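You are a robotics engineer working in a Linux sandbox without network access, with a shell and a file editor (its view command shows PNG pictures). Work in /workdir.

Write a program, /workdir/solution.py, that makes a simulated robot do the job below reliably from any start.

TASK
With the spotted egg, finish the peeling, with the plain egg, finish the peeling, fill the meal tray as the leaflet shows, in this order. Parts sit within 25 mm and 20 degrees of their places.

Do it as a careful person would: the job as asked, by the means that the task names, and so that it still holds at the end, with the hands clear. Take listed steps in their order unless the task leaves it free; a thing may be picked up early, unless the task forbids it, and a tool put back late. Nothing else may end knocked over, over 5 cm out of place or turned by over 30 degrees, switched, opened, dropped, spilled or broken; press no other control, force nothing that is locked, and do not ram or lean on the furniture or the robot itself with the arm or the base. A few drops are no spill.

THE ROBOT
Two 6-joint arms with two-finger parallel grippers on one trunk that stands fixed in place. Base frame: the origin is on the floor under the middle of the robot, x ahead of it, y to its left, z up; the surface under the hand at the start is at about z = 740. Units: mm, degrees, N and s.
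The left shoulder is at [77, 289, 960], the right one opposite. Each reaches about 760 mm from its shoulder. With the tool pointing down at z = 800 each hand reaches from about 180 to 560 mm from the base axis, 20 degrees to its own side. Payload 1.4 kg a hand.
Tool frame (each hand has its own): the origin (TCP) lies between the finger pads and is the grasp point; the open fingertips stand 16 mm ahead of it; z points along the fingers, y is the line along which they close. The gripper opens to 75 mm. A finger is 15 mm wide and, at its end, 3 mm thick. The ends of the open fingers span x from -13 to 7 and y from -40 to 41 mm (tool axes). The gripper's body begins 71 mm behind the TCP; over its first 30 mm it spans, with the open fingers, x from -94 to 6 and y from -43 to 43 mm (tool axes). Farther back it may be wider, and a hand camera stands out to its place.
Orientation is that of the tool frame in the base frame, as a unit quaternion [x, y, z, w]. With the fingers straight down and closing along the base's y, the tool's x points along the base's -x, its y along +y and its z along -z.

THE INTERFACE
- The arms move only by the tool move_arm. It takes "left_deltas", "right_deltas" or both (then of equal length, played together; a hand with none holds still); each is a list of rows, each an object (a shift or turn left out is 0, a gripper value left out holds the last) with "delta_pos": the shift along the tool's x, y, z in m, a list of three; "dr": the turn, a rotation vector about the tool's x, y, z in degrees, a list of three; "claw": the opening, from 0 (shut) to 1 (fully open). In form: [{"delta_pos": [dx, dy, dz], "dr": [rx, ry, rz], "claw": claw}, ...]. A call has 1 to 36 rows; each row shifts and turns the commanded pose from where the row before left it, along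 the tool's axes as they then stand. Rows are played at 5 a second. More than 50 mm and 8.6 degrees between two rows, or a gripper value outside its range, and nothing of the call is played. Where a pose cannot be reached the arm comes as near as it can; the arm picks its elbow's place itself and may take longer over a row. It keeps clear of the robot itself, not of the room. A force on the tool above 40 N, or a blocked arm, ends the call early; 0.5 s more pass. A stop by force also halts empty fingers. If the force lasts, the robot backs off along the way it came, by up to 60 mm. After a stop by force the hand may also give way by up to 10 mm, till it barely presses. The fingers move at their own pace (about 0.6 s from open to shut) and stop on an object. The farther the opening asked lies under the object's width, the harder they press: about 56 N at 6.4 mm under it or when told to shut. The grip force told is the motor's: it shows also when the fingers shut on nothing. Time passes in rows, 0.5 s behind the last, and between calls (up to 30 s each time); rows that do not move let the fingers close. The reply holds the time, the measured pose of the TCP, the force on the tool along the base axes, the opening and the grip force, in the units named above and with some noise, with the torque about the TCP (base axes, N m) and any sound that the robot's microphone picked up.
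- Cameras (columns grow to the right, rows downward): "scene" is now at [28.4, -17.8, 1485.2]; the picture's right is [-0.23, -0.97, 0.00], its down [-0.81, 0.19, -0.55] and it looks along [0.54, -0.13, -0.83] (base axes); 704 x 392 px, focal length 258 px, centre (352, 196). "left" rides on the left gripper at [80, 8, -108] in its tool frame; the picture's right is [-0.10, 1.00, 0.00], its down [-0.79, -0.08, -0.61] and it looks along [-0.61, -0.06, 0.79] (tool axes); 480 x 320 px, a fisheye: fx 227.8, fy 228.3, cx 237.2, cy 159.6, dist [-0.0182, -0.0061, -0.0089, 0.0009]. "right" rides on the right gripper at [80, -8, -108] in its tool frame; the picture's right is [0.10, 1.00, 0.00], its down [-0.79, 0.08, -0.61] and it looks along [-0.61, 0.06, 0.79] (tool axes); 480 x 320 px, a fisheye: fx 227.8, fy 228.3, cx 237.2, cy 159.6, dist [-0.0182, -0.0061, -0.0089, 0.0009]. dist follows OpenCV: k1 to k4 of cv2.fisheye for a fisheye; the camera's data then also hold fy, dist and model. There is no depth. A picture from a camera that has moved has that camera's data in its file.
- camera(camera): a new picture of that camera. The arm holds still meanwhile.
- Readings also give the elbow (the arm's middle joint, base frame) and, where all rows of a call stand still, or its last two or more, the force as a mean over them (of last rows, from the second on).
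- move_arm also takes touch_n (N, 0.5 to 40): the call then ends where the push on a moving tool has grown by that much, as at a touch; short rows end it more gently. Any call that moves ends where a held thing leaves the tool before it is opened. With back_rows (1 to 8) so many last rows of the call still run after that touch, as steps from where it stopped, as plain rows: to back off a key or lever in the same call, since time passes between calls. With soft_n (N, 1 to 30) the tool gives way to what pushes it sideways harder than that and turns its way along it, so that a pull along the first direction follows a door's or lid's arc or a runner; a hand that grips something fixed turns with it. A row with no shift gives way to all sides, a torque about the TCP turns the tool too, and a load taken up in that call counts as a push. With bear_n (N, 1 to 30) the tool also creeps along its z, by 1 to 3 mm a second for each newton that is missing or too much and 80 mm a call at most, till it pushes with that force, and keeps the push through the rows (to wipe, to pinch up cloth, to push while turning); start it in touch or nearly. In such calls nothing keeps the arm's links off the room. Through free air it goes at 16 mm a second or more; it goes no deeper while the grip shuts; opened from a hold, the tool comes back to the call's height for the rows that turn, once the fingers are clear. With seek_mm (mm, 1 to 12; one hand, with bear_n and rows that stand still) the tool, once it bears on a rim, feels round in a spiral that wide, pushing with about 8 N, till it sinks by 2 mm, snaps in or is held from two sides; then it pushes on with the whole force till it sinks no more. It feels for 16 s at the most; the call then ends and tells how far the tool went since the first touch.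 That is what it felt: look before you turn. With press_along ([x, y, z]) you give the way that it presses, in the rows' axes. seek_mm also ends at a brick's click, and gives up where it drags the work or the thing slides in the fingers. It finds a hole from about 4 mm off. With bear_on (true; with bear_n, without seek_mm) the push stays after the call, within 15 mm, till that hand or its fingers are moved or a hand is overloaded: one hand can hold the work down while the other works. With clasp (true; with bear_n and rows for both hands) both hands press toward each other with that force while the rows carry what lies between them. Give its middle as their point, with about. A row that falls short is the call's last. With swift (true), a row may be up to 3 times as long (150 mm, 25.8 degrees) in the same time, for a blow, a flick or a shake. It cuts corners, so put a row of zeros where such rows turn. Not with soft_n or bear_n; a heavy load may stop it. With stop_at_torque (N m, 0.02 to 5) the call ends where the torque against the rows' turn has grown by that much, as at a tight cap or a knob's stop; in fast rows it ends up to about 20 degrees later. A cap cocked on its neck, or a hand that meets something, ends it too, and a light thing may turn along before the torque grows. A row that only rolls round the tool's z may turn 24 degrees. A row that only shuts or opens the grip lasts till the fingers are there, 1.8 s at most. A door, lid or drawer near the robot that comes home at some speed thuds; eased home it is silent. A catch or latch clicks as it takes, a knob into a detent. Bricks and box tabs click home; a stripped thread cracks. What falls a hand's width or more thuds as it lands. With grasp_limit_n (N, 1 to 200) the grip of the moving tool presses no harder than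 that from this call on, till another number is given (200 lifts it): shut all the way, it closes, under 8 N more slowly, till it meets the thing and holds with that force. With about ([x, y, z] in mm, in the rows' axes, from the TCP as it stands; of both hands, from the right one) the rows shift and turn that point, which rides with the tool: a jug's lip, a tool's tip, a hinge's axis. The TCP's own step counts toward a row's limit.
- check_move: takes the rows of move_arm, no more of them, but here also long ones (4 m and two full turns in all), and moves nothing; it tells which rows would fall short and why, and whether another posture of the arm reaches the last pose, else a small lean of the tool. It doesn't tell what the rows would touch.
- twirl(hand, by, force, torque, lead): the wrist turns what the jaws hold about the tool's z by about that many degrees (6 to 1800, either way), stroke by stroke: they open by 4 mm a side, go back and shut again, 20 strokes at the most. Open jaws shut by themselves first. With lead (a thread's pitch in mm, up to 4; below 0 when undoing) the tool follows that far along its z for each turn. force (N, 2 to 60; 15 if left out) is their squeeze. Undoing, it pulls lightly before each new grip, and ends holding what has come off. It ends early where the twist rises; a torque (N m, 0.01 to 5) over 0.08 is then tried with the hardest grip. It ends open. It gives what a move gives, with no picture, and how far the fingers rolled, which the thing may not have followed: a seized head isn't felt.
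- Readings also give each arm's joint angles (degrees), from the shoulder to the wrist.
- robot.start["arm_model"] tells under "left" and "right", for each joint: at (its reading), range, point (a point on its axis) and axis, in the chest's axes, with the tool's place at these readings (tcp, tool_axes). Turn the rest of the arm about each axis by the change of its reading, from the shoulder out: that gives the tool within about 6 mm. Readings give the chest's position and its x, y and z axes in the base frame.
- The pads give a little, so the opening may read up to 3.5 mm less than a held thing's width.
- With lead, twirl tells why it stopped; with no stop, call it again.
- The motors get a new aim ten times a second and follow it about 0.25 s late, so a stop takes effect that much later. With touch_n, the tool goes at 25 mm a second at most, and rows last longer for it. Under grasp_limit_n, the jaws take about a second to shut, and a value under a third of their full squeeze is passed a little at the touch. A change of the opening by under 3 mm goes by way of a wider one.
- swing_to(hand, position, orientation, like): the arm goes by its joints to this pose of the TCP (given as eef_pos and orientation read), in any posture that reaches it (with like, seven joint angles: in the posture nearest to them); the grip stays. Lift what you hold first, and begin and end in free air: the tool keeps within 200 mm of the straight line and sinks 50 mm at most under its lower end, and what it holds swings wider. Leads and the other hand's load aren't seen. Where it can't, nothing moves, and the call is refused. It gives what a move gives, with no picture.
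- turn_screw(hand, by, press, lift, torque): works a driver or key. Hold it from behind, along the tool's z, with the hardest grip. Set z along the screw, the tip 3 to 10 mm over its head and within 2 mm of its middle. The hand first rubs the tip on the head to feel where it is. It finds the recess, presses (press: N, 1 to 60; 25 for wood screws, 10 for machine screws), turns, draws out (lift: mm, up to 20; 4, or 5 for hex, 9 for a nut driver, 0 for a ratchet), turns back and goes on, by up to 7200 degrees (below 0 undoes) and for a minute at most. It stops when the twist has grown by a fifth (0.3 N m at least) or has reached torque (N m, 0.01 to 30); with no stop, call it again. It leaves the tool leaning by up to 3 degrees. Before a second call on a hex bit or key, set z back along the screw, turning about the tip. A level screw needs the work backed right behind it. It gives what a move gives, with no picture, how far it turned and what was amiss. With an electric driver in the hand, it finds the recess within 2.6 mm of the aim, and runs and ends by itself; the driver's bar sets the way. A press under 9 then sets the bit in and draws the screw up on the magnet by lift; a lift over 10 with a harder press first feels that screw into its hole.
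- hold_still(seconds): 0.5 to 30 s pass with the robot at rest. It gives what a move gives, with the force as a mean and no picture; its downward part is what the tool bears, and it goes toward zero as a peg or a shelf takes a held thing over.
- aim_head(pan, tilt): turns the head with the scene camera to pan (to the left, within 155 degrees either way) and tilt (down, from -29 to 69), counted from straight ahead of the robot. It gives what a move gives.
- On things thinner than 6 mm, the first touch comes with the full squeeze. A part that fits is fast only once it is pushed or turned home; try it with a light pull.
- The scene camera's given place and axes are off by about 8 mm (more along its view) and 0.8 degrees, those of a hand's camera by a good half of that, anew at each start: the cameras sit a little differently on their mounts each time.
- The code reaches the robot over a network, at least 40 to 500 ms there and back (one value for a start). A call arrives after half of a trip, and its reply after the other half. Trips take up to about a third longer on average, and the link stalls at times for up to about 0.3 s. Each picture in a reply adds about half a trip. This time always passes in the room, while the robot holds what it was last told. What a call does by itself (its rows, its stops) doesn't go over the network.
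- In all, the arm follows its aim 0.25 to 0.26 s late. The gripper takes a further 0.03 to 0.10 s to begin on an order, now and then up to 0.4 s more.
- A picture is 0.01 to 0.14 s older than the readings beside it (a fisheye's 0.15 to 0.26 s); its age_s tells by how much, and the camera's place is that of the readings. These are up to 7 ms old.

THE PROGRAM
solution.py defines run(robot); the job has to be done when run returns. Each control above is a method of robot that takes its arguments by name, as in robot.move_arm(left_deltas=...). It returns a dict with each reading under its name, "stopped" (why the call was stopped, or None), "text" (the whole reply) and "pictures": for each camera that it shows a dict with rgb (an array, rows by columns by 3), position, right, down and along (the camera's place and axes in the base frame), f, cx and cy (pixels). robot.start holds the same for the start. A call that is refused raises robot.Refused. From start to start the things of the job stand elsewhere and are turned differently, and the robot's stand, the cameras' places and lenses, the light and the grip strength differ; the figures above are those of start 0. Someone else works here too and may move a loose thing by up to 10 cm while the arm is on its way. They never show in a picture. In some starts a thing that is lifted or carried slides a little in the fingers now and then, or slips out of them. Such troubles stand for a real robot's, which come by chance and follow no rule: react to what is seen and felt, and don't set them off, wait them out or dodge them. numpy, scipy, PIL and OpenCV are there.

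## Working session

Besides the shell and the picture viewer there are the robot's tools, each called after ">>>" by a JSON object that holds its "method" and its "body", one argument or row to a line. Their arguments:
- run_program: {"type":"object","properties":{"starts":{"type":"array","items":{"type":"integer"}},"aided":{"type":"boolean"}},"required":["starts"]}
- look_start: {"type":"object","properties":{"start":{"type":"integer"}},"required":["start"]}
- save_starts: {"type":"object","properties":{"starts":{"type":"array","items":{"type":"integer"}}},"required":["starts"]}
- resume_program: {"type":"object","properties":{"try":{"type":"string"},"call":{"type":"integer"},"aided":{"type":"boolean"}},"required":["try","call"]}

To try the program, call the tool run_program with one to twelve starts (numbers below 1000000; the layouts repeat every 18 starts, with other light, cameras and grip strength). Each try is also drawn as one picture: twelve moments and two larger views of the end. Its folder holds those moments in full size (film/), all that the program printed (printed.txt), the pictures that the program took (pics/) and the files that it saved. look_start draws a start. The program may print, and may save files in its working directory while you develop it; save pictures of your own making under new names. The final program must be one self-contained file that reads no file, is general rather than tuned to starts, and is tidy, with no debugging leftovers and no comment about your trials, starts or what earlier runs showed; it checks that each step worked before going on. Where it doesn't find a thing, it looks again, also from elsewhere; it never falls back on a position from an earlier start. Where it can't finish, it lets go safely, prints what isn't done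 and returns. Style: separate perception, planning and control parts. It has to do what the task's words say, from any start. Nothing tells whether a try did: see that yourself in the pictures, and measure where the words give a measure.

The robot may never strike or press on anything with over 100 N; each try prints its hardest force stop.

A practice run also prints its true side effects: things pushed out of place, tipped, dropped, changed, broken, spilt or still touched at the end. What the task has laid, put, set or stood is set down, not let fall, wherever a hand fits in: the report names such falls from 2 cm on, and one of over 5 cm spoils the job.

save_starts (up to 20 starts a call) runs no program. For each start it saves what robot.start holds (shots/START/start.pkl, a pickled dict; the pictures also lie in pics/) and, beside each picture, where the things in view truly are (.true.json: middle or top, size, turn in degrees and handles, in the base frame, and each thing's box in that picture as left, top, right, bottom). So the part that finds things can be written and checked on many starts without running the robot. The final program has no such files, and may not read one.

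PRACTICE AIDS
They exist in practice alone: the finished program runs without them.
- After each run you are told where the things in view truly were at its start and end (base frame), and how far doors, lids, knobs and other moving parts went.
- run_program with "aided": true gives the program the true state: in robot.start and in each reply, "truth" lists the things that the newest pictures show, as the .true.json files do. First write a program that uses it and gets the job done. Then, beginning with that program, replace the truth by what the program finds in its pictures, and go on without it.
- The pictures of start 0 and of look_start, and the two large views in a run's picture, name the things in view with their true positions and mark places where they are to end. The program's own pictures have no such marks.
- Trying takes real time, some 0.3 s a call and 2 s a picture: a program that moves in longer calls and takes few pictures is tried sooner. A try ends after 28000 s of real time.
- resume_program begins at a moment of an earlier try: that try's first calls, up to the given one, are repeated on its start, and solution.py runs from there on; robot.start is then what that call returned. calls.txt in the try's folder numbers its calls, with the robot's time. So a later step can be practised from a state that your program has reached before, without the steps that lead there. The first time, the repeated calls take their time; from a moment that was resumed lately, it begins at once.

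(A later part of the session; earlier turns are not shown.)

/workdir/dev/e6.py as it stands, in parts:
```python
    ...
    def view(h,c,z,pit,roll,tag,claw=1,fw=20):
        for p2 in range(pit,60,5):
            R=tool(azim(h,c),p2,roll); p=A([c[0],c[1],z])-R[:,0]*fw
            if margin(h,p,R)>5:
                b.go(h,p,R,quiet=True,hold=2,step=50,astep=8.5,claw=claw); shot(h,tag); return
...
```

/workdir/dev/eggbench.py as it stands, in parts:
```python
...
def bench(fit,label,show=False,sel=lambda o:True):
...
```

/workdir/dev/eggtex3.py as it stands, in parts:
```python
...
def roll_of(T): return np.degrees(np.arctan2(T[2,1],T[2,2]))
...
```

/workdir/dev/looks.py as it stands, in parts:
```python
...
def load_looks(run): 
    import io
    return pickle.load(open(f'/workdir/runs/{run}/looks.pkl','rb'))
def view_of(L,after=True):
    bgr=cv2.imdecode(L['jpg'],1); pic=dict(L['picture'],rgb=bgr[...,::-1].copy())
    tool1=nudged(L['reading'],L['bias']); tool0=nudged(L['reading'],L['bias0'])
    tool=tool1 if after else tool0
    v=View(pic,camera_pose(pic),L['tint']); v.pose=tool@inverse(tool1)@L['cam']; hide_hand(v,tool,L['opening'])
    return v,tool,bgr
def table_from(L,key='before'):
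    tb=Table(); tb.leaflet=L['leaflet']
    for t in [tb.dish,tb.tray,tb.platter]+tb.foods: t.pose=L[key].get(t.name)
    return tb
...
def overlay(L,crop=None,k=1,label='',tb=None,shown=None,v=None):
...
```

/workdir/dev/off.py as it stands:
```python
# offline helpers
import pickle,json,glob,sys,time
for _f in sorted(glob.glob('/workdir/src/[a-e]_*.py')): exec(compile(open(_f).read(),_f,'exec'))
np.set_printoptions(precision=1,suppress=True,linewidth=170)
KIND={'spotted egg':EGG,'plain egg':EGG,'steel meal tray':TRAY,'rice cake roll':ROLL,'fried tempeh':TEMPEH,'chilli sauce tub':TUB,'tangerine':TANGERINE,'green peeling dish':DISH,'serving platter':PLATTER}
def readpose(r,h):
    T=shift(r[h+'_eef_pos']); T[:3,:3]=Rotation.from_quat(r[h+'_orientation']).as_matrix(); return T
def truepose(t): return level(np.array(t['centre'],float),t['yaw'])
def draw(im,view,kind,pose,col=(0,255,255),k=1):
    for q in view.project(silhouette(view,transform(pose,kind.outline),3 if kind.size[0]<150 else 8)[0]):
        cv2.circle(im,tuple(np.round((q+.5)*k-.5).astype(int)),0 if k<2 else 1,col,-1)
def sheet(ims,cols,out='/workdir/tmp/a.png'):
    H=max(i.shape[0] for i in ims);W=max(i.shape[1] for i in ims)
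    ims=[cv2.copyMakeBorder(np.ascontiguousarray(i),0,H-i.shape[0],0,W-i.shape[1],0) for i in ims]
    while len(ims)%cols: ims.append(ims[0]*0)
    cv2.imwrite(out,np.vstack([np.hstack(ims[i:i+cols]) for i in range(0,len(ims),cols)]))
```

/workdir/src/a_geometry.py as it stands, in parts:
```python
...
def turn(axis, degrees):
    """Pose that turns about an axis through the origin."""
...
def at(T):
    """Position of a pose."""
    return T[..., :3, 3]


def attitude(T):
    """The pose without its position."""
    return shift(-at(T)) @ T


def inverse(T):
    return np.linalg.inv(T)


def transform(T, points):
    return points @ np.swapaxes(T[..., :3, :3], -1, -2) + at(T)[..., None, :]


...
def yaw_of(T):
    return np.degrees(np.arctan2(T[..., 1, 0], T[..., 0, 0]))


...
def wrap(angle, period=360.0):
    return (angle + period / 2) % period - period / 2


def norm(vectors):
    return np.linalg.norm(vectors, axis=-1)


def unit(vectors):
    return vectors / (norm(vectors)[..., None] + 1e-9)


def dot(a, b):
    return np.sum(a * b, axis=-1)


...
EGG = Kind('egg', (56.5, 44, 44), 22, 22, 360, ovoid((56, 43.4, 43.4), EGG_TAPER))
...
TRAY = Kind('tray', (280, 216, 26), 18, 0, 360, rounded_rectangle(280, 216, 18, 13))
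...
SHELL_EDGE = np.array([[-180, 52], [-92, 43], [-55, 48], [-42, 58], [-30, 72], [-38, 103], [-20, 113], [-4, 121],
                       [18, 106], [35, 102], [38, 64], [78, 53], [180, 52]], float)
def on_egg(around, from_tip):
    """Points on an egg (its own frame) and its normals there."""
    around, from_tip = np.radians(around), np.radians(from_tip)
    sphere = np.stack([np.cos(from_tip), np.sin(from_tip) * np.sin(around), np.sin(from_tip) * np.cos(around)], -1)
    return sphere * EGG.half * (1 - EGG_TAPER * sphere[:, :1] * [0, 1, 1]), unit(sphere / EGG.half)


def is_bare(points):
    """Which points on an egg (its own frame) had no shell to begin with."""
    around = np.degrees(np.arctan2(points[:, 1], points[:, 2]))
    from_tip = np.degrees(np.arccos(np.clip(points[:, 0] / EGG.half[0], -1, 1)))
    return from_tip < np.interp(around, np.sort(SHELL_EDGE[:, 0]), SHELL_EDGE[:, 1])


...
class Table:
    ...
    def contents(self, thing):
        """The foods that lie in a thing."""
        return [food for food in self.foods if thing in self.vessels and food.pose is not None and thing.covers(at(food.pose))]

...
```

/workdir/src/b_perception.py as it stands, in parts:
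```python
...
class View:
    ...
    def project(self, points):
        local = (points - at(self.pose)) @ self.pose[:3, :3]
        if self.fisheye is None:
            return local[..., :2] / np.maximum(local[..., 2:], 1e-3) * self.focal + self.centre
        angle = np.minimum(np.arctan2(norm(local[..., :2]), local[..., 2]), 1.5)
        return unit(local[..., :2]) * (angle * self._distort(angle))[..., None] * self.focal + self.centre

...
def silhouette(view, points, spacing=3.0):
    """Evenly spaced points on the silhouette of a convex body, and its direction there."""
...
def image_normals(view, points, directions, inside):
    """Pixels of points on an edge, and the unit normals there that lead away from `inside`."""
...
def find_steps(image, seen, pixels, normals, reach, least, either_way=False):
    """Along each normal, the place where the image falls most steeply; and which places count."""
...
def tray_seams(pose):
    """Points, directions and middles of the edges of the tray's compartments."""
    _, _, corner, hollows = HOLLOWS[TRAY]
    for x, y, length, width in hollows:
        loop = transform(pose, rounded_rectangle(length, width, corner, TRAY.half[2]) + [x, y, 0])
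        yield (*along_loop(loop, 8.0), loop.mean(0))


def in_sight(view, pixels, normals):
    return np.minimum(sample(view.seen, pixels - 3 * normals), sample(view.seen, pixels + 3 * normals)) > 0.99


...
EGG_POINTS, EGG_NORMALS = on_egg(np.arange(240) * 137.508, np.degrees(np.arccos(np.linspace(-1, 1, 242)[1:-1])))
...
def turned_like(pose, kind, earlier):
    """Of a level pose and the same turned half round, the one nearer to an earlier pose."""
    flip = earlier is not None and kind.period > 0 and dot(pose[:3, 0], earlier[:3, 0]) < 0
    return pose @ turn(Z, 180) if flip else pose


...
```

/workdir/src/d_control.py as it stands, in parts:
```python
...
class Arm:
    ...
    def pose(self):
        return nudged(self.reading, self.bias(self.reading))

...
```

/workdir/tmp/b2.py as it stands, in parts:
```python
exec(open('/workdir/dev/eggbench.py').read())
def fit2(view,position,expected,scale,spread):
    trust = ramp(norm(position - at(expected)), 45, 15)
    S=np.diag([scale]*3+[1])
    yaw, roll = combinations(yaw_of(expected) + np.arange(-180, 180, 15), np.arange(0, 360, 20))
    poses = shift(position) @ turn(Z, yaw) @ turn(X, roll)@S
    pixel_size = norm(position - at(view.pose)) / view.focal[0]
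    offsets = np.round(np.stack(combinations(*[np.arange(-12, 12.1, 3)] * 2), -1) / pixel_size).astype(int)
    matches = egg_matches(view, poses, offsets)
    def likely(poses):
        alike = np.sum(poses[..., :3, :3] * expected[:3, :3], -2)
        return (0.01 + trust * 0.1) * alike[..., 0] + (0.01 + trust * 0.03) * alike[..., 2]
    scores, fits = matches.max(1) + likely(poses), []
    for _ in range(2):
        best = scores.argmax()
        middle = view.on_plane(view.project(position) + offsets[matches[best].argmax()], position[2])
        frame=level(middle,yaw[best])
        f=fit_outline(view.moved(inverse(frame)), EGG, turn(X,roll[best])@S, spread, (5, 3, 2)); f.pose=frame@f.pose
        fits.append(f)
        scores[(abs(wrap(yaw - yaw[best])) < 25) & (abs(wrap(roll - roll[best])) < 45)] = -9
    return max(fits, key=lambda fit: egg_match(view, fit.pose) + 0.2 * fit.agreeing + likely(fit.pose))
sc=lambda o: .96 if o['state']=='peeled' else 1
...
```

View /workdir/tmp/a.png

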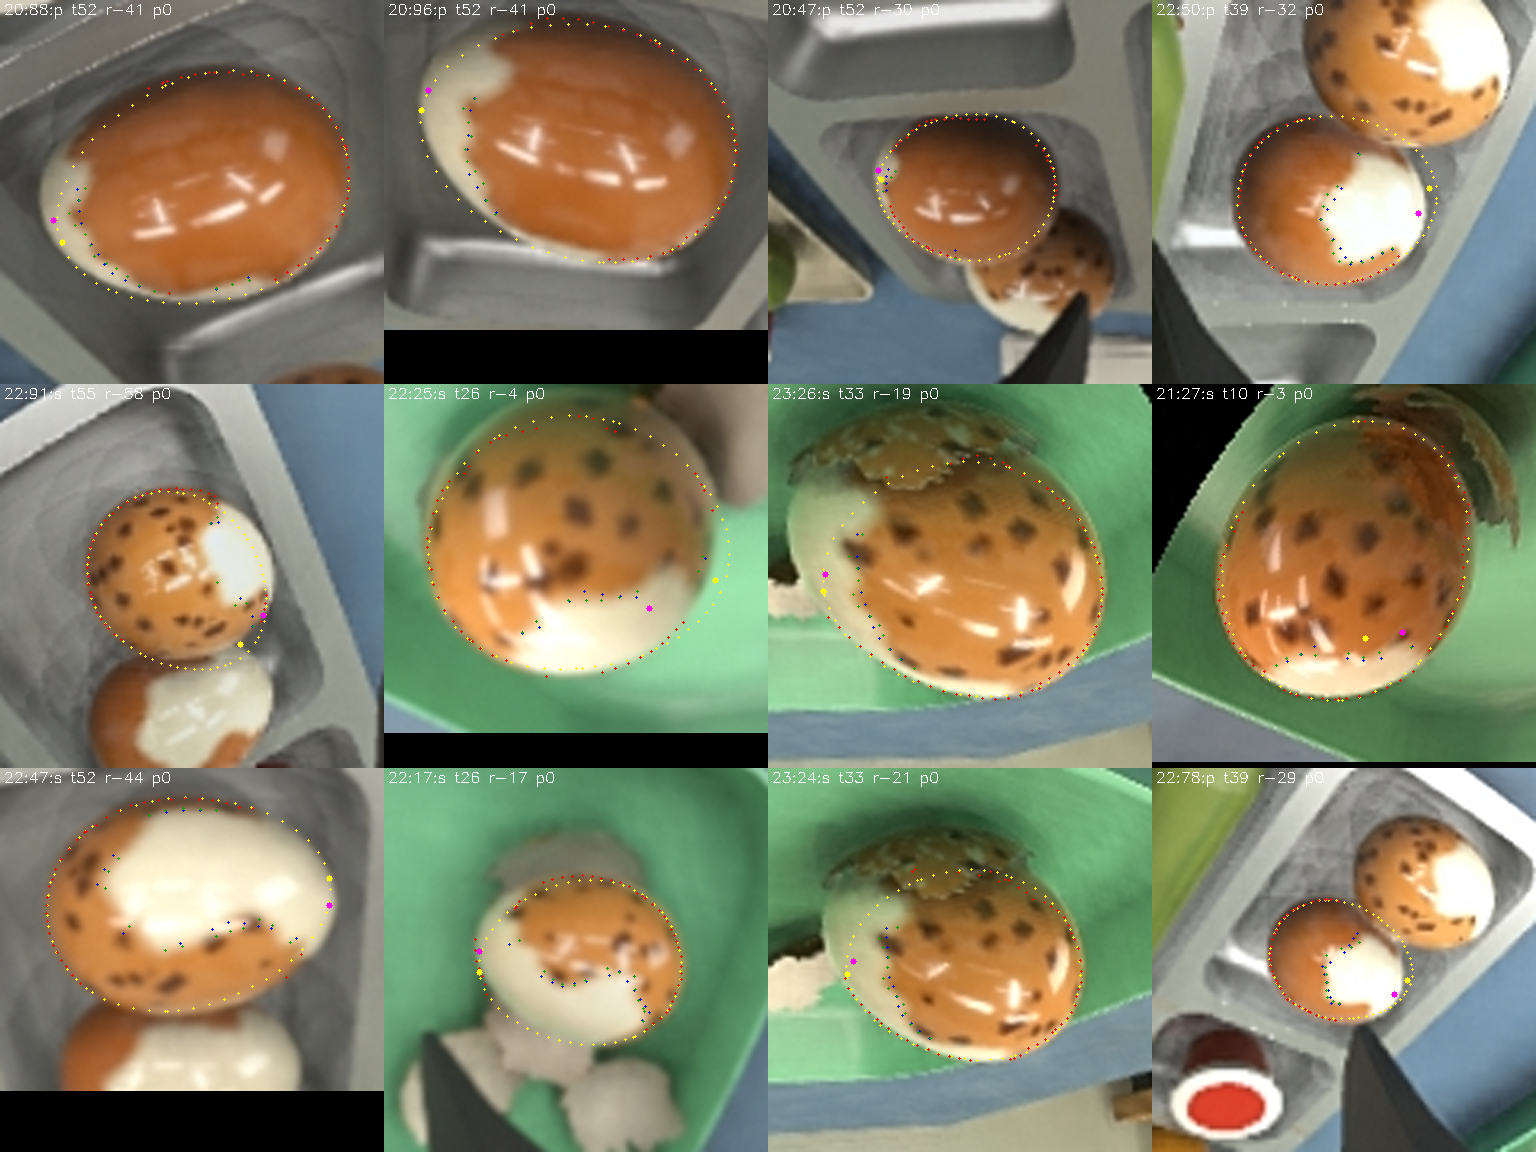

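```bash
cd /workdir && cat > tmp/b3.py <<'EOF'
exec(open('/workdir/tmp/b2.py').read().split("keys=")[0])
PAR=dict(wreach=3,least=.1,step=6,face=.45,signed=False,img='red')
_oe=outline_edges
def outline_edges(view, kind, pose, reach):
    body = transform(pose, kind.outline)
    points, directions = silhouette(view, body, max(2.5, kind.size[0] / 55))
    pixels, normals = image_normals(view, points, directions, body.mean(0))
    visible = in_sight(view, pixels, normals)
    edges, found = find_steps(view.orange, view.seen, pixels, normals, reach, 0.3)
    bare = is_bare(transform(inverse(pose), points))
    if not hasattr(view,'logr'): view.logr=np.log(cv2.GaussianBlur(view.rgb[...,0].astype(np.float32),(0,0),.6)+6)
    white_edges, white_found = find_steps(view.red if PAR['img']=='red' else view.logr, view.seen, pixels, normals, min(reach, PAR['wreach']), PAR['least'])
    edges[bare], found[bare] = white_edges[bare], white_found[bare]
    return points, edges, normals, found, visible * np.where(bare & ~found, 0.3, 1)
def inner_edges(view, kind, pose, reach):
        corners = SHELL_EDGE * [0.7, 1]
        run = np.r_[0, np.cumsum(norm(np.diff(corners, axis=0)))]
        around, from_tip = (np.interp(np.arange(0, run[-1], PAR['step']), run, column) for column in SHELL_EDGE.T)
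        points, outward = on_egg(around, from_tip)
        points, outward = transform(pose, points), transform(attitude(pose), outward)
        directions = unit(np.gradient(points, axis=0))
        pixels, normals = image_normals(view, points, directions, points + PAR.get('sgn',1)*np.cross(outward, directions))
        edges, found = find_steps(view.orange, view.seen, pixels, normals, reach, 0.3, not PAR['signed'])
        found &= dot(outward, unit(at(view.pose) - points)) > PAR['face']
        yield points[found], edges[found], normals[found]
def go(label,spread=(5,5,3,12,5,12),show=False,**k):
    PAR.update(k); return bench(lambda v,G,o: fit2(v,at(G),G,sc(o),spread),label,show)
if __name__=='__main__' and sys.argv[0].endswith('b3.py'):
  if sys.argv[1]=='0':
    go('logr',img='logr',least=.12)
    go('wreach5',wreach=5)
    go('step3',step=3)
  else:
    go('signed+',img='logr',least=.12,wreach=5,signed=True,sgn=1)
    go('signed-',sgn=-1)
    go('face .3',signed=False,face=.3)
EOF
OMP_NUM_THREADS=1 python3 tmp/b3.py 0 & OMP_NUM_THREADS=1 python3 tmp/b3.py 1; wait
```

```text
logr t0.19 | shell 214: [ 1.9  5.5  7.4 49.8] ag 0.95 | peeled dish 87: [ 2.3 14.5 18.6 36.8] ag 0.86 | peeled tray 87: [ 4.1  8.7 11.2 24.2] ag 0.94
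signed+ t0.19 | shell 214: [ 2.3  5.8  8.6 12. ] ag 0.95 | peeled dish 87: [ 2.4 12.3 16.7 36.6] ag 0.86 | peeled tray 87: [ 4.1  8.2  9.6 24.3] ag 0.93
wreach5 t0.20 | shell 214: [ 2.1  5.6  7.8 12. ] ag 0.95 | peeled dish 87: [ 2.4 12.5 16.5 36.6] ag 0.85 | peeled tray 87: [ 3.8  8.   9.3 12.2] ag 0.93
signed- t0.20 | shell 214: [ 2.4  6.7  9.4 35.1] ag 0.96 | peeled dish 87: [ 2.8 10.2 15.7 20.2] ag 0.84 | peeled tray 87: [ 2.8  7.8 20.6 50.7] ag 0.94
step3 t0.20 | shell 214: [ 2.1  5.7  7.3 19. ] ag 0.95 | peeled dish 87: [ 2.   9.5 15.5 36.9] ag 0.84 | peeled tray 87: [ 4.4  8.8 11.1 15.8] ag 0.93
face .3 t0.20 | shell 214: [ 2.2  5.6  8.  12. ] ag 0.95 | peeled dish 87: [ 2.2 11.1 16.3 36.3] ag 0.86 | peeled tray 87: [ 4.2  8.3  9.7 11.6] ag 0.93
```

```bash
cd /workdir && cat > tmp/b4.py <<'EOF'
exec(open('/workdir/tmp/b3.py').read().split("if __name__")[0])
PAR.update(img='logr',least=.12,wreach=5,face=.35,step=4)
if sys.argv[1]=='0':
    R=go('base',show=True)
    for m in (R[:,2]==0,(R[:,2]==1)&(R[:,3]==0),(R[:,2]==1)&(R[:,3]==1)): print('bias',np.median(R[m,0]),'dz',np.percentile(R[m,6],[10,50,90]))
    print([ (o['run'][-2:],round(o['truth']['tilt']),round(roll_of(o['fit'].pose)),round(np.degrees(np.arcsin(o['fit'].pose[2,0]))),round(wrap(yaw_of(o['fit'].pose)-o['yaw']))) for o in items if o['state']=='peeled' and o['want'] and o['share']>.75])
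else:
    go('z.3',(5,5,.3,12,5,12))
    go('pitch10',(5,5,3,12,10,12))
    go('pitch2',(5,5,3,12,2,12))
EOF
OMP_NUM_THREADS=1 python3 tmp/b4.py 0 > tmp/o0 & OMP_NUM_THREADS=1 python3 tmp/b4.py 1 > tmp/o1; wait; cat tmp/o0 tmp/o1
```

```text
    20 25 spot peeled [ 15.2   0.5   1.    0.  105.5   0.9  -1.6]
    20 28 spot peeled [ 13.5   0.7   1.    0.  175.5   1.   -4. ]
    20 59 plai peeled [ 10.2   0.9   1.    1.  217.3   0.7  -2.4]
    20 91 plai peeled [  9.7   0.8   1.    1.  117.9   0.7   0.8]
    20 96 plai peeled [ 16.3   0.8   1.    1.  128.6   1.   -1.3]
    20 98 plai peeled [ 10.6   0.9   1.    1.  190.6   0.7  -2.2]
    21 27 spot peeled [-17.4   0.7   1.    0.  130.4   1.    2.3]
    21 41 plai peeled [ 14.5   0.8   1.    0.  167.8   1.   -1.4]
    22 15 spot part [  9.3   0.8   0.    0.  165.5   1.   -3. ]
    22 25 spot peeled [ 36.1   0.7   1.    0.  121.    1.   -1.6]
    22 34 plai peeled [ 11.8   0.8   1.    0.  194.5   1.   -2.4]
    22 50 plai peeled [ 10.    1.    1.    1.  189.3   0.8  -1.2]
    22 51 spot peeled [ 11.6   0.9   1.    1.  186.4   0.8  -1.3]
    22 78 plai peeled [ 11.4   1.    1.    1.  266.    0.7  -0.3]
    22 91 spot peeled [ 11.2   0.8   1.    1.  189.    0.8  -1.1]
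    23 14 spot part [ 12.    0.8   0.    0.  163.2   1.   -0.4]
    23 24 spot peeled [ 16.4   0.7   1.    0.  162.2   1.    0.2]
    23 25 spot peeled [ 14.8   0.8   1.    0.  136.3   1.    0.1]
    23 26 spot peeled [ 18.4   0.8   1.    0.  137.1   1.    0.3]
    23 27 spot peeled [ 13.2   0.8   1.    0.  139.7   1.    0.6]
    23 68 plai peeled [ 10.4   1.    1.    1.  277.6   0.7   1. ]
    13 36 spot whole [-18.5   0.9   0.    1.  239.5   0.7  -0.2]
    t8 74 spot whole [ 10.3   0.8   0.    1.  286.4   0.7  -0.3]
base t0.19 | shell 214: [ 1.9  5.5  8.  18.5] ag 0.95 | peeled dish 87: [ 2.1 12.4 16.8 36.1] ag 0.85 | peeled tray 87: [ 3.9  9.2 11.3 16.3] ag 0.93
bias 1.2065030712580551 dz [-2.4 -1.   0.6]
bias 1.1378640886840117 dz [-0.9  0.9  2.7]
bias 3.228508352317135 dz [-1.7 -0.   1.7]
[('20', 6, 4, 2, 0), ('20', 6, 4, 2, 0), ('20', 6, 7, 0, 0), ('20', 29, -16, 0, 8), ('20', 29, -13, 0, 5), ('20', 52, -53, -2, 5), ('20', 6, 5, -1, 1), ('20', 26, -21, 0, -2), ('20', 26, -20, 0, 0), ('20', 26, -21, 0, 1), ('21', 10, 3, 0, -1), ('21', 10, -2, -1, -3), ('21', 39, 45, 3, -5), ('21', 31, -25, -3, 6), ('21', 31, -22, -5, 14), ('21', 39, 44, 2, -4), ('21', 39, 44, 2, -5), ('22', 26, -20, 1, 1), ('22', 26, -19, 0, 0), ('22', 52, -43, 1, 2), ('22', 31, -31, 0, -1), ('22', 31, -27, 2, 0), ('22', 31, -32, 0, -4), ('22', 26, -25, 0, -2), ('22', 26, -21, 2, 3), ('22', 26, -20, 1, 3), ('22', 52, -48, -1, 5), ('22', 52, -48, -1, 5), ('22', 52, -49, 0, 4), ('22', 52, -47, -1, 8), ('22', 52, -50, 0, 2), ('22', 52, -45, 0, 5), ('22', 52, -51, -1, 2), ('22', 52, -45, 0, 6), ('22', 55, -48, 0, -8), ('22', 55, -36, -6, 11), ('22', 55, -42, -6, 1), ('22', 52, -50, -1, 3), ('22', 52, -45, 0, 6), ('23', 31, -23, -1, 1), ('23', 31, -23, -1, 1), ('23', 13, -13, 2, -2), ('23', 6, 6, 1, -2),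 ('23', 6, 6, 2, -2), ('23', 6, 6, 1, -2), ('23', 6, 6, 0, -1), ('23', 13, -7, 4, 1)]
z.3 t0.20 | shell 214: [ 2.2  6.   9.7 25.1] ag 0.93 | peeled dish 87: [ 1.9  8.2 15.9 18.3] ag 0.84 | peeled tray 87: [ 4.9  9.  12.8 16.8] ag 0.93
pitch10 t0.18 | shell 214: [ 2.   5.6  8.8 23.3] ag 0.95 | peeled dish 87: [ 1.9 11.7 15.9 37.1] ag 0.85 | peeled tray 87: [ 4.2  8.2  9.2 12.4] ag 0.94
pitch2 t0.18 | shell 214: [ 1.8  5.2  7.1 18.6] ag 0.95 | peeled dish 87: [ 2.1  9.3 15.9 35.3] ag 0.86 | peeled tray 87: [ 4.2  9.2 11.6 16.6] ag 0.94
```

```bash
cd /workdir && cat > tmp/b5.py <<'EOF'
src=open('/workdir/tmp/b3.py').read().split("if __name__")[0]
exec(src)
PAR.update(img='logr',least=.12,wreach=5,face=.35,step=4)
REST=float(sys.argv[1])
OLD=SHELL_EDGE.copy()
P,_=on_egg(*OLD.T)
Q=transform(inverse(turn(Y,REST)@turn(X,-22))@turn(X,-22),P)
u=unit(Q/EGG.half)
SHELL_EDGE=np.c_[np.degrees(np.arctan2(Q[:,1],Q[:,2])),np.degrees(np.arccos(u[:,0]))]; SHELL_EDGE[0,0]=-180; SHELL_EDGE[-1,0]=180
print(SHELL_EDGE.round().astype(int).tolist())
EGG_BARE = is_bare(EGG_POINTS)
s=open('/workdir/tmp/b2.py').read(); s=s[s.index('def fit2'):s.index('sc=')]
exec(s.replace('@ turn(X, roll)@S','@turn(Y,REST)@ turn(X, roll)@S').replace('turn(X,roll[best])@S','turn(Y,REST)@turn(X,roll[best])@S'))
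for sp in ((5,5,2,12,3,12),):
    R=go(str(sp),sp)
    for m in (R[:,2]==0,(R[:,2]==1)&(R[:,3]==0),(R[:,2]==1)&(R[:,3]==1)): print('bias',np.median(R[m,0]),'dz',np.percentile(R[m,6],[10,50,90]))
print([ (o['run'][-2:],round(o['truth']['tilt']),round(roll_of(o['fit'].pose)),round(np.degrees(np.arcsin(-o['fit'].pose[2,0]))),round(wrap(yaw_of(o['fit'].pose)-o['yaw']))) for o in items if o['state']=='peeled' and o['want'] and o['share']>.75])
EOF
OMP_NUM_THREADS=1 python3 tmp/b5.py 6 > tmp/o0 & OMP_NUM_THREADS=1 python3 tmp/b5.py -6 > tmp/o1; wait; cat tmp/o0 tmp/o1
```

```text
[[-180, 44], [-84, 43], [-51, 51], [-40, 61], [-30, 76], [-39, 107], [-20, 117], [-2, 125], [20, 109], [37, 104], [35, 66], [72, 50], [180, 44]]
(5, 5, 2, 12, 3, 12) t0.18 | shell 214: [ 1.6  4.9  8.6 16.4] ag 0.95 | peeled dish 87: [ 2.1 11.4 18.4 19.1] ag 0.85 | peeled tray 87: [ 3.5  8.4  9.8 25.3] ag 0.94
bias 1.4194846688077263 dz [-1.5 -0.7  0.8]
bias 1.8000504170726401 dz [-0.6  0.8  1.6]
bias 2.9893833228577478 dz [-0.8  0.2  1.3]
[('20', 6, 4, 4, 1), ('20', 6, 4, 3, 1), ('20', 6, 13, 5, 9), ('20', 29, -17, 5, 4), ('20', 29, -17, 6, 2), ('20', 52, -47, 6, 2), ('20', 6, 5, 4, 9), ('20', 26, -22, 6, 1), ('20', 26, -18, 8, 19), ('20', 26, -21, 5, 1), ('21', 10, 3, 5, 1), ('21', 10, 1, 5, 1), ('21', 39, 39, 4, 1), ('21', 31, -25, 6, 2), ('21', 31, -23, 8, 13), ('21', 39, 43, 3, -1), ('21', 39, 44, 4, -5), ('22', 26, -19, 4, 1), ('22', 26, -20, 4, 1), ('22', 52, -48, 3, -1), ('22', 31, -24, 4, 1), ('22', 31, -31, 4, -4), ('22', 31, -32, 4, -4), ('22', 26, -19, 5, 8), ('22', 26, -20, 4, 4), ('22', 26, -19, 5, 5), ('22', 52, -48, 5, 2), ('22', 52, -51, 5, -2), ('22', 52, -45, 5, 5), ('22', 52, -47, 5, 7), ('22', 52, -44, 5, 4), ('22', 52, -52, 5, -2), ('22', 52, -44, 4, 3), ('22', 52, -44, 5, 3), ('22',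 55, -45, 7, -5), ('22', 55, -37, 9, 10), ('22', 55, -42, 9, -2), ('22', 52, -46, 5, 6), ('22', 52, -45, 4, 4), ('23', 31, -23, 5, 1), ('23', 31, -23, 6, 0), ('23', 13, -8, 2, 2), ('23', 6, -8, 3, -6), ('23', 6, 6, 3, 0), ('23', 6, 6, 4, 2), ('23', 6, 6, 5, 1), ('23', 13, -5, 3, 8)]
[[-180, 55], [-101, 39], [-60, 40], [-44, 51], [-30, 66], [-38, 98], [-20, 107], [-5, 114], [17, 102], [34, 99], [42, 60], [84, 52], [180, 55]]
(5, 5, 2, 12, 3, 12) t0.16 | shell 214: [ 3.7  8.5 11.4 20.1] ag 0.90 | peeled dish 87: [ 3.5  9.  19.1 32. ] ag 0.82 | peeled tray 87: [ 6.8 11.4 16.6 27.8] ag 0.91
bias 2.5408732872361526 dz [-1.3 -0.5  0.6]
bias 0.11266069221687758 dz [-0.6  0.5  1.6]
bias 2.11169810053093 dz [-1.5 -0.   1.2]
[('20', 6, 5, -7, -1), ('20', 6, 4, -6, 0), ('20', 6, 7, -6, -5), ('20', 29, -16, -4, 4), ('20', 29, -22, -5, 4), ('20', 52, -56, -5, 6), ('20', 6, 6, -5, 2), ('20', 26, -23, -6, -6), ('20', 26, -19, -4, 18), ('20', 26, -22, -6, -4), ('21', 10, 3, -6, -6), ('21', 10, 2, -5, -7), ('21', 39, 46, -5, -12), ('21', 31, -25, -4, -2), ('21', 31, -24, -4, 0), ('21', 39, 44, -7, -11), ('21', 39, 45, -6, -9), ('22', 26, -21, -7, 0), ('22', 26, -19, -6, -3), ('22', 52, -42, -7, 3), ('22', 31, -34, -5, -7), ('22', 31, -23, -7, 0), ('22', 31, -23, -6, 7), ('22', 26, -18, -6, 1), ('22', 26, -20, -7, 7), ('22', 26, -19, -6, 6), ('22', 52, -48, -5, 8), ('22', 52, -46, -5, 8), ('22', 52, -50, -6, 5), ('22', 52, -47, -5, 11), ('22', 52, -43, -5, 7), ('22', 52, -45, -6, 7), ('22', 52, -45, -6, 9), ('22', 52, -47, -6, 11), ('22', 55, -49, -6, -6), ('22', 55, -48, -4, -3), ('22', 55, -42, -4, 1), ('22', 52, -45, -5, 12), ('22', 52, -46, -6, 9), ('23', 31, -24, -6, -2), ('23', 31, -23, -5, -3), ('23', 13, -6, -9, -3), ('23', 6, 6, -5, 0), ('23', 6, 5, -7, -7), ('23', 6, 6, -7, -6),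 ('23', 6, 6, -5, -5), ('23', 13, -5, -7, 4)]
```

```bash
cd /workdir && sed -n '/SERVED tempeh/,$p' runs/028_start21/trace.txt | cut -c1-250; echo; sed -n '/PEELED plain/,/SERVED plain/p' runs/028_start22/trace.txt | cut -c1-250;  sed -n '/SERVED tub/,/SERVED tang/p' runs/028_start22/trace.txt | cut -c1-250
```

```text
423 t805 SERVED tempeh [-0.2 -0.2 -0.2]
423 t805 plan cpu1.0 3.0 r[498, -356, 772](r441 c98 l5 t0) -> r[429, -62, 772](r438 c-21 l5 t0) gap9
426 t813 look#58 r[497, -354, 834](r440 c98 l4 t0) bias [-0.6  0.5  1.1] by [ 2.3 -0.5 -0.5] plat(-0,-1,0;2) tub(2,-2,0;0) tang(-1,-2,0;0) cpu0.4
431 t820 look#59 r[500, -365, 801](r445 c99 l5 t0) bias [0.1 0.8 1.6] by [0.6 0.2 0.6] plat(-2,-1,0;2) tub(1,-1,0;0) cpu0.3
432 t823 down r[502, -365, 774](r446 c99 l5 t0) miss [ 1.9 -1.1  2.   0.1 -0.   0.3]
435 t829 grip 15 r[498, -364, 769](r442 c99 l5 t0) opening 45.8 force 15.7
439 t838 look#60 r[430, -61, 822](r440 c-21 l4 t0) bias [-3.1 -0.3  1.8] by [-1.5 -0.3  0. ] tray(5,5,0;2) temp(-5,3,0;2) held tub(-3,4,0;0) [ 0.1 -0.3 -3.2 -0.3  0.3 -0.1] cpu0.4
446 t852 let go 61.2
448 t853 look#61 r[441, -62, 825](r448 c-21 l4 t0) bias [-3.3 -0.3  1.9] by [-0.2 -0.   0.1] tray(7,3,0;2) tub(-1,2,0;0) plai(-1,3,0;-0)~21 cpu0.9
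448 t853 SERVED tub [ 0.   0.9 89.9]
448 t853 plan cpu2.2 3.0 r[456, -266, 773](r396 c-33 l5 t0) -> r[366, -79, 772](r377 c-25 l5 t0) gap9
451 t861 look#62 r[455, -262, 828](r397 c-33 l5 t-1) bias [-2.5 -0.2  1.7] by [-0.5 -0.8  0.1] plat(-0,-0,0;2) tang(-1,-1,0;0) cpu0.3
456 t868 look#63 r[458, -267, 806](r399 c-33 l5 t0) bias [-1.4 -0.   1.5] by [ 1.1  0.1 -0.2] plat(-1,2,0;2) tang(-1,1,0;0) cpu0.3
458 t873 down r[457, -264, 774](r398 c-33 l4 t0) miss [-0.6  0.3  0.9 -0.1  0.1  0.2]
460 t877 grip 15 r[456, -264, 771](r397 c-33 l4 t0) opening 48.6 force 8.9
464 t884 look#64 r[369, -79, 815](r379 c-25 l4 t0) bias [-3.  -0.2  1.8] by [-1.9  0.3  0.1] tray(-5,5,0;2) held tang(-0,4,-3;0) [-0.5  0.6  2.8  0.3 -0.7  0. ] cpu0.4
470 t896 let go 64.1
472 t897 look#65 r[346, -82, 827](r360 c-26 l3 t0) bias [-3.5 -0.   1.9] by [-0.7  0.3  0.1] tray(-6,5,0;2) tang(-2,4,-0;0) tub(-3,6,0;0) cpu0.5
472 t897 SERVED tangerine [  -3.2   -1.8 -150.2]
472 t897 plan cpu0.0 None
475 t902 look#66 r[504, -58, 889](r506 c0 l15 t0) bias [-4.7 -0.1  1.9] by [ 0.5 -0.4 -0.1] tray(-1,-1,0;2) spot(-1,1,-0;-1)~25 plai(0,1,0;0)~21 tub(0,0,0;0) firs(-1,3,-1;1) cpu1.1
475 t902 plan cpu0.0 None
479 t915 look#67 l[454, 88, 885](r447 c0 l15 t0) bias [-0.1 -0.6 -2.5] by [ 0.4  0.3 -0.6] tray(-1,4,0;-0) dish(0,-0,0;-1) seco(1,2,-1;0) firs(-0,3,-1;-1) cpu1.2
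479 t915 plan cpu0.0 None
482 t920 look#68 l[322, 57, 872](r357 c0 l14 t0) bias [-2.  -0.9 -2.4] by [-2.2  0.2 -0.4] tray(-1,4,0;-0) temp(1,4,0;-1) cpu0.4
482 t920 plan cpu0.0 None
485 t924 look#69 l[330, -43, 887](r436 c0 l15 t0) bias [-3.  -1.2 -2. ] by [-1.4  0.  -0. ] tray(2,3,0;-0) tang(2,3,-0;0) temp(3,4,0;-1) cpu0.5
485 t924 plan cpu2.0 4.8 r[440, -62, 771](r447 c-23 l17 t0) -> r[430, -65, 771](r438 c-23 l17 t0) gap4
489 t940 look#70 r[442, -64, 829](r448 c-23 l16 t0) bias [-4.2  0.1  2. ] by [-0.1  0.2  0.3] tray(-4,3,0;2) tub(-2,4,0;0) cpu0.7
494 t950 look#71 r[435, -62, 797](r443 c-21 l16 t0) bias [-4.1  0.   2. ] by [-0.1 -0.1 -0. ] tray(-4,4,0;2) tub(-2,4,0;0) cpu0.6
495 t953 down r[435, -60, 774](r445 c-21 l17 t0) miss [-0.7  2.4  3.   0.2 -0.3  0.2]
498 t958 grip 15 r[437, -62, 771](r445 c-21 l16 t0) opening 46.5 force 14.3
500 t962    >> ['stopped in row 1 (right hand): the held thing left the tool; the commanded pose is now the measured one']
500 t962 SETBACK the right arm stopped: stopped in row 1 (right hand): the held thing left the tool; the commanded pose is now the measured one
506 t971 let go 10.0
508 t973 look#72 r[436, -65, 868](r443 c-21 l16 t0) bias [-4.5  0.   1.9] by [-0.3  0.  -0.1] tray(-3,2,0;2) tub(-2,2,0;0) plai(0,4,0;4)~34 cpu1.0
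508 t973 SERVED tub [ 5.9  5.9 89.7]
508 t973 plan cpu0.0 None
511 t977 look#73 r[510, -64, 888](r508 c0 l15 t0) bias [-4.6 -0.   1.9] by [ 0.2 -0.2 -0.1] tray(-1,-1,0;2) spot(-2,1,-0;-4)~24 plai(1,1,0;6)~32 firs(-2,2,-1;1) cpu1.0
511 t977 plan cpu0.0 None
515 t991 look#74 l[454, 89, 886](r446 c0 l14 t0) bias [-0.2 -0.6 -2.5] by [ 1.6  0.1 -0.1] tray(-1,4,0;-0) dish(-0,-1,0;-1) seco(1,2,-1;0) firs(-0,3,-1;-1) temp(-1,4,0;-1) cpu1.2
515 t991 plan cpu0.0 None
518 t996 look#75 l[406, -27, 876](r476 c0 l15 t0) bias [-2.1 -1.  -2.2] by [-2.3  0.2 -0.2] tray(2,4,0;-0) tub(1,3,0;0) tang(2,4,-0;0) firs(3,3,-1;-0) plai(4,2,0;6)~21 cpu0.9
519 t1003 end pics 77 cpu 115

238 t386 PEELED plain egg True
238 t386 plan cpu0.0 None
241 t394 look#32 l[521, 18, 861](r540 c0 l24 t0) bias [ 2.1  1.6 -2.7] by [-0.9  0.5 -0.1] tray(-2,5,0;0) cpu0.3
241 t394 plan cpu2.0 11.0 l[512, 324, 775](r452 c19 l5 t0) -> l[463, 26, 776](r487 c-115 l0 t0) gap4
244 t401 look#33 l[512, 326, 830](r452 c18 l5 t0) bias [-0.1  2.5 -1.3] by [-0.2  0.1  0.2] dish(-2,2,0;1) spot(-0,0,0;-1)~-22 plai(0,0,-1;-4)~-30 cpu0.8
249 t409 look#34 l[509, 333, 806](r450 c16 l4 t-9) bias [ 0.1  2.7 -1.1] by [1.1 0.  0.2] dish(-1,-1,0;1) spot(3,-3,0;18)~-21 plai(3,-4,-1;16)~-30 cpu0.8
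252 t415 down l[517, 326, 775](r457 c16 l5 t-10) miss [ 1.6  1.3  0.7  0.1 -0.4 -0.3]
255 t420 grip 8 l[514, 324, 772](r454 c17 l4 t-9) opening 53.4 force 10.2
260 t435 look#35 l[456, 27, 817](r480 c-117 l-21 t0) bias [ 4.4  0.8 -3.3] by [-1.4  0.2 -0.8] tray(2,8,0;1) held spot(2,4,-2;19)~-30 same cpu0.4
263 t439 look#36 l[461, 34, 816](r480 c-124 l-37 t-1) bias [ 6.3  0.7 -3.1] by [ 0.3 -0.1  0. ] tray(4,7,0;1) held spot(5,4,-5;14)~-24 [-0.6 -0.2  2.7 -0.7  6.6  1.3] cpu0.4
270 t450 let go 62.9
272 t451 look#37 l[464, 25, 834](r488 c-122 l-32 t-1) bias [ 5.2  0.9 -3.3] by [-0.6  0.2 -0.1] tray(5,9,0;0) spot(3,8,0;1)~-35 cpu1.3
272 t451 SERVED spotted egg [-0.5  7.3 -3.3]
272 t451 plan cpu2.0 12.1 l[523, 250, 775](r465 c30 l11 t0) -> l[522, 35, 776](r532 c-119 l-3 t3) gap9
276 t465 look#38 l[518, 250, 827](r461 c29 l10 t0) bias [ 0.5  2.2 -1.5] by [-0.3  0.1  0.3] dish(-3,2,0;1) plai(-0,2,-1;1)~-28 cpu0.5
279 t471 look#39 l[516, 270, 832](r456 c12 l5 t-9) bias [-0.8  2.5 -1.5] by [ 0.3  0.2 -0. ] dish(-2,2,0;1) plai(0,1,-1;-2)~-28 cpu0.5
284 t478 look#40 l[519, 261, 802](r460 c11 l4 t-9) bias [-0.7  2.6 -1.5] by [0.2 0.1 0. ] dish(-2,-0,0;1) plai(2,-2,-1;20)~-30 cpu0.8
286 t482 down l[525, 256, 778](r466 c11 l5 t-10) miss [ 2.   1.1  3.7 -0.2 -0.6 -0. ]
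290 t488 grip 8 l[522, 254, 772](r464 c12 l4 t-10) opening 53.6 force 6.3
295 t501 look#41 l[517, 37, 818](r527 c-120 l-8 t-3) bias [ 2.8  1.  -3.1] by [-1.4  0.1 -0.6] tray(2,7,0;0) held plai(-1,4,-1;22)~-31 same cpu0.4
295 t501 SETBACK no room to set the plain egg down
299 t510 look#42 l[405, 126, 818](r385 c-68 l12 t-8) bias [-1.7  1.6 -3.6] by [-0.8  0.4 -0.8] tray(-0,11,0;1) held plai(-1,1,-4;18)~-16 [-0.2  0.1  1.9 -2.2  3.4  3. ] cpu0.4
305 t520 let go 69.1
307 t521 look#43 l[414, 126, 829](r394 c-66 l16 t-13) bias [ 3.5  1.7 -3.3] by [6.2 0.1 0.2] tray(1,9,0;1) plai(-3,-1,0;-0)~-23 cpu0.5
307 t521 plan cpu1.6 4.3 l[399, 115, 768](r386 c103 l5 t0) -> l[514, 34, 770](r526 c38 l21 t-1) gap8
310 t532 look#44 l[398, 116, 828](r385 c102 l5 t0) bias [ 5.5  1.3 -2.4] by [ 5.4 -0.1 -0.1] tray(-0,5,0;1) plai(-1,3,0;5)~-23 cpu0.7
314 t538 look#45 l[402, 117, 801](r387 c108 l4 t0) bias [ 6.5  1.1 -2.5] by [ 1.3 -0.3 -0.1] tray(1,6,0;1) plai(-0,5,0;5)~-24 cpu0.8
317 t543 down l[404, 120, 768](r387 c108 l4 t0) miss [ 1.2 -0.2 -0.1 -0.2 -0.1  0.3]
319 t547 grip 8 l[402, 121, 765](r386 c108 l5 t0) opening 55.4 force 10.8
323 t556 look#46 l[510, 32, 819](r523 c39 l21 t-1) bias [ 2.6  1.6 -2.5] by [-1.9  0.5  0. ] tray(-1,4,0;-0) spot(-1,4,0;6)~-30 held plai(6,4,-3;6)~-28 [-0.1 -0.   0.8  0.7  0.9  0.1] cpu0.7
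329 t566 let go 60.9
331 t567 look#47 l[512, 32, 818](r525 c39 l21 t0) bias [ 2.2  1.7 -2.5] by [-0.4  0.   0. ] tray(-0,5,0;-0) plai(-1,5,-0;8)~-26 spot(-1,5,0;13)~-30 cpu0.8
331 t567 SERVED plain egg [-6.6  0.4  2.3]
433 t753 SERVED tub [-0.6  0.9 90.3]
433 t753 plan cpu13.3 8.5 l[446, -248, 773](r670 c9 l50 t0) -> l[658, 51, 772](r647 c0 l50 t0) gap9
438 t786 look#64 l[445, -247, 829](r668 c9 l49 t0) bias [ 4.1  0.6 -2.4] by [-2.   0.6  0.2] plat(1,3,0;-1) tray(4,1,0;-1) tang(4,3,0;0) cpu1.0
445 t796 look#65 l[455, -245, 794](r673 c7 l50 t0) bias [ 2.4  0.3 -2.6] by [-1.5 -0.3 -0.1] plat(2,5,0;-1) tang(5,4,0;0) cpu0.8
446 t798 down l[456, -246, 779](r674 c7 l50 t0) miss [-0.7 -0.5  6.9 -0.3 -0.   0. ]
451 t805 grip 15 l[456, -244, 769](r673 c7 l49 t0) opening 49.0 force 12.5
455 t814 look#66 l[651, 49, 821](r642 c0 l49 t0) bias [ 5.8  1.5 -2.3] by [ 1.7  0.  -0. ] tub(5,6,0;0) temp(22,-22,0;-9) MISSING tray held tang(4,5,1;0) same cpu1.3
455 t814 SETBACK the tray is not where it was expected
459 t822 look#67 l[427, 140, 811](r400 c-39 l49 t0) bias [ 5.5  1.5 -2.1] by [ 3.  -0.3  0.5] dish(4,-1,0;0) held tang(2,2,3;0) same cpu0.9
465 t833 let go 64.5
467 t834 look#68 l[433, 135, 828](r407 c-40 l51 t0) bias [ 9.2  1.4 -2.1] by [ 3.4 -0.   0. ] tang(4,-10,0;0) cpu0.8
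467 t834 plan cpu0.0 None
470 t839 look#69 l[522, 14, 864](r543 c0 l25 t0) bias [ 2.3  1.6 -2.7] by [-3.9  0.5 -0.4] tray(-1,5,0;-0) plai(0,4,-0;-1)~-23 firs(0,2,-1;-0) tub(0,4,0;0) temp(-1,3,0;-2) cpu0.8
470 t839 plan cpu0.0 None
473 t843 look#70 l[429, 57, 880](r441 c0 l15 t1) bias [-1.4  1.9 -3.6] by [-3.1  0.5 -0.9] tray(-2,7,0;-0) spot(-0,7,0;5)~-20 tang(-1,6,0;0) plai(-2,6,-0;2)~-25 cpu0.9
473 t843 plan cpu0.0 None
477 t855 look#71 r[484, -66, 883](r484 c0 l15 t0) bias [-2.   0.8 -0.6] by [-0.8 -0.  -0.3] tray(-2,-0,0;-1) plat(-1,1,0;-0) firs(-2,1,-1;-0) seco(-1,1,-1;-0) spot(-4,3,0;24)~-33 plai(-2,2,-0;8)~-21 cpu1.3
477 t855 plan cpu0.0 None
481 t869 look#72 l[572, -13, 851](r600 c0 l39 t0) bias [ 3.8  1.4 -2.5] by [ 1.8 -0.2  0.8] tray(1,4,0;-1) temp(1,2,0;-2) tub(3,3,0;0) cpu1.2
481 t869 plan cpu22.5 9.2 l[435, 138, 767](r407 c-51 l35 t0) -> l[656, 52, 769](r645 c-15 l46 t-3) gap9
484 t897 look#73 l[434, 138, 826](r407 c-51 l34 t0) bias [ 5.9  1.8 -2.6] by [ 4.6 -0.  -0. ] tang(2,-3,0;0) cpu0.8
488 t916 look#74 l[436, 131, 798](r412 c-50 l35 t0) bias [ 7.   1.8 -2.6] by [1.3 0.  0. ] tang(2,-7,0;0) cpu1.0
490 t921 down l[439, 124, 769](r417 c-50 l35 t0) miss [ 1.3 -1.3  2.6 -0.2 -0.2 -0.3]
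493 t926 grip 15 l[438, 125, 765](r416 c-49 l35 t0) opening 48.0 force 10.4
497 t934 look#75 l[650, 56, 814](r639 c-15 l46 t-3) bias [ 3.2  1.5 -2.3] by [-2.8 -0.1  0.2] tray(0,5,0;-1) tub(2,3,0;0) held tang(8,-3,-2;0) [-0.4 -0.9 -0.9  0.4 -0.5  0.7] cpu1.2
503 t945 let go 53.7
505 t946 look#76 l[660, 49, 821](r650 c-14 l46 t-3) bias [ 6.6  1.5 -2.3] by [3.3 0.  0. ] tang(9,-1,-0;0) tub(5,2,0;0) cpu0.8
505 t946 SERVED tangerine [ 3.6 -5.5 30. ]
```

```bash
cd /workdir && cat > dev/trayerr.py <<'EOF'
# looks in which the tray's fit disagrees with the foods in it, or the tray is missed
exec(open('/workdir/dev/looks.py').read().split("if __name__")[0])
E=[]
for run in sys.argv[1:]:
    for i,L in enumerate(load_looks(run)):
        if 'tray' in L['wanted'] and 'tray' not in L['shown']: print(run,i,'MISSED')
        if 'tray' not in L['shown'] or not L['truth']: continue
        tb=table_from(L,'after'); t=[t for t in L['truth'] if KIND.get(t['name']) is TRAY]
        if not t: continue
        Tt=turned_like(truepose(t[0]),TRAY,tb.tray.pose); errs=[]
        for th in tb.contents(tb.tray):
            c=[u for u in L['truth'] if KIND.get(u['name']) is th.kind]
            if th.name not in L['shown'] or not c or th.kind in (EGG,): continue
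            u=min(c,key=lambda u:norm(u['centre']-at(th.pose)))
            errs.append(transform(inverse(tb.tray.pose),at(th.pose)[None])[0][:2]-transform(inverse(Tt),np.array([u['centre']]))[0][:2])
        if errs:
            e=min(errs,key=norm); E.append(norm(e))
            if norm(e)>4.5: print(run,i,np.array(errs).round(0).tolist(),'held' if L['held'] else '')
print(len(E),np.percentile(E,[50,90,97]))
EOF
python3 dev/trayerr.py 028_start2{0,1,2,3} 024_start{0,8,13,14} 027_start{1,2,8,10,13,17} 025_start{2,8,10,13,14,17}
```

```text
028_start20 54 MISSED
028_start20 57 [[-5.0, 1.0]] 
028_start20 63 [[-5.0, 0.0]] held
028_start21 60 [[8.0, -2.0]] held
028_start21 61 [[9.0, -1.0]] 
028_start22 60 [[10.0, 1.0]] 
028_start22 66 MISSED
024_start0 34 [[4.0, -6.0]] 
024_start8 53 [[6.0, 4.0]] held
024_start8 64 [[8.0, -2.0]] held
024_start13 50 [[5.0, -3.0]] held
027_start2 19 [[-8.0, -0.0]] held
027_start10 15 [[43.0, 8.0]] 
027_start13 38 [[-9.0, -0.0]] 
025_start10 21 [[10.0, -0.0]] 
025_start13 30 [[-24.0, -0.0]] 
143 [1.7 4.5 9.5]
```

```bash
cd /workdir && cat > dev/multi.py <<'EOF'
# multi.py cols scale run:look ...
exec(open('/workdir/dev/looks.py').read().split("if __name__")[0])
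ims=[]; cache={}
for a in sys.argv[3:]:
    run,i=a.split(':')
    if run not in cache: cache={run:load_looks(run)}
    L=cache[run][int(i)]; k=float(sys.argv[2]); im=overlay(L,None,k,a); v,_,_=view_of(L); tb=table_from(L,'after')
    for p,d,m in tray_seams(tb.tray.pose):
        for q in v.project(p): cv2.circle(im,tuple(np.round((q+.5)*k-.5).astype(int)),1,(255,0,255),-1)
    ims.append(im)
sheet(ims,int(sys.argv[1]))
EOF
python3 dev/multi.py 3 1.1 028_start20:54 028_start21:60 028_start22:60 028_start22:66 024_start8:64 027_start2:19 027_start10:15 027_start13:38 025_start13:30
```

```text
(no output)
```

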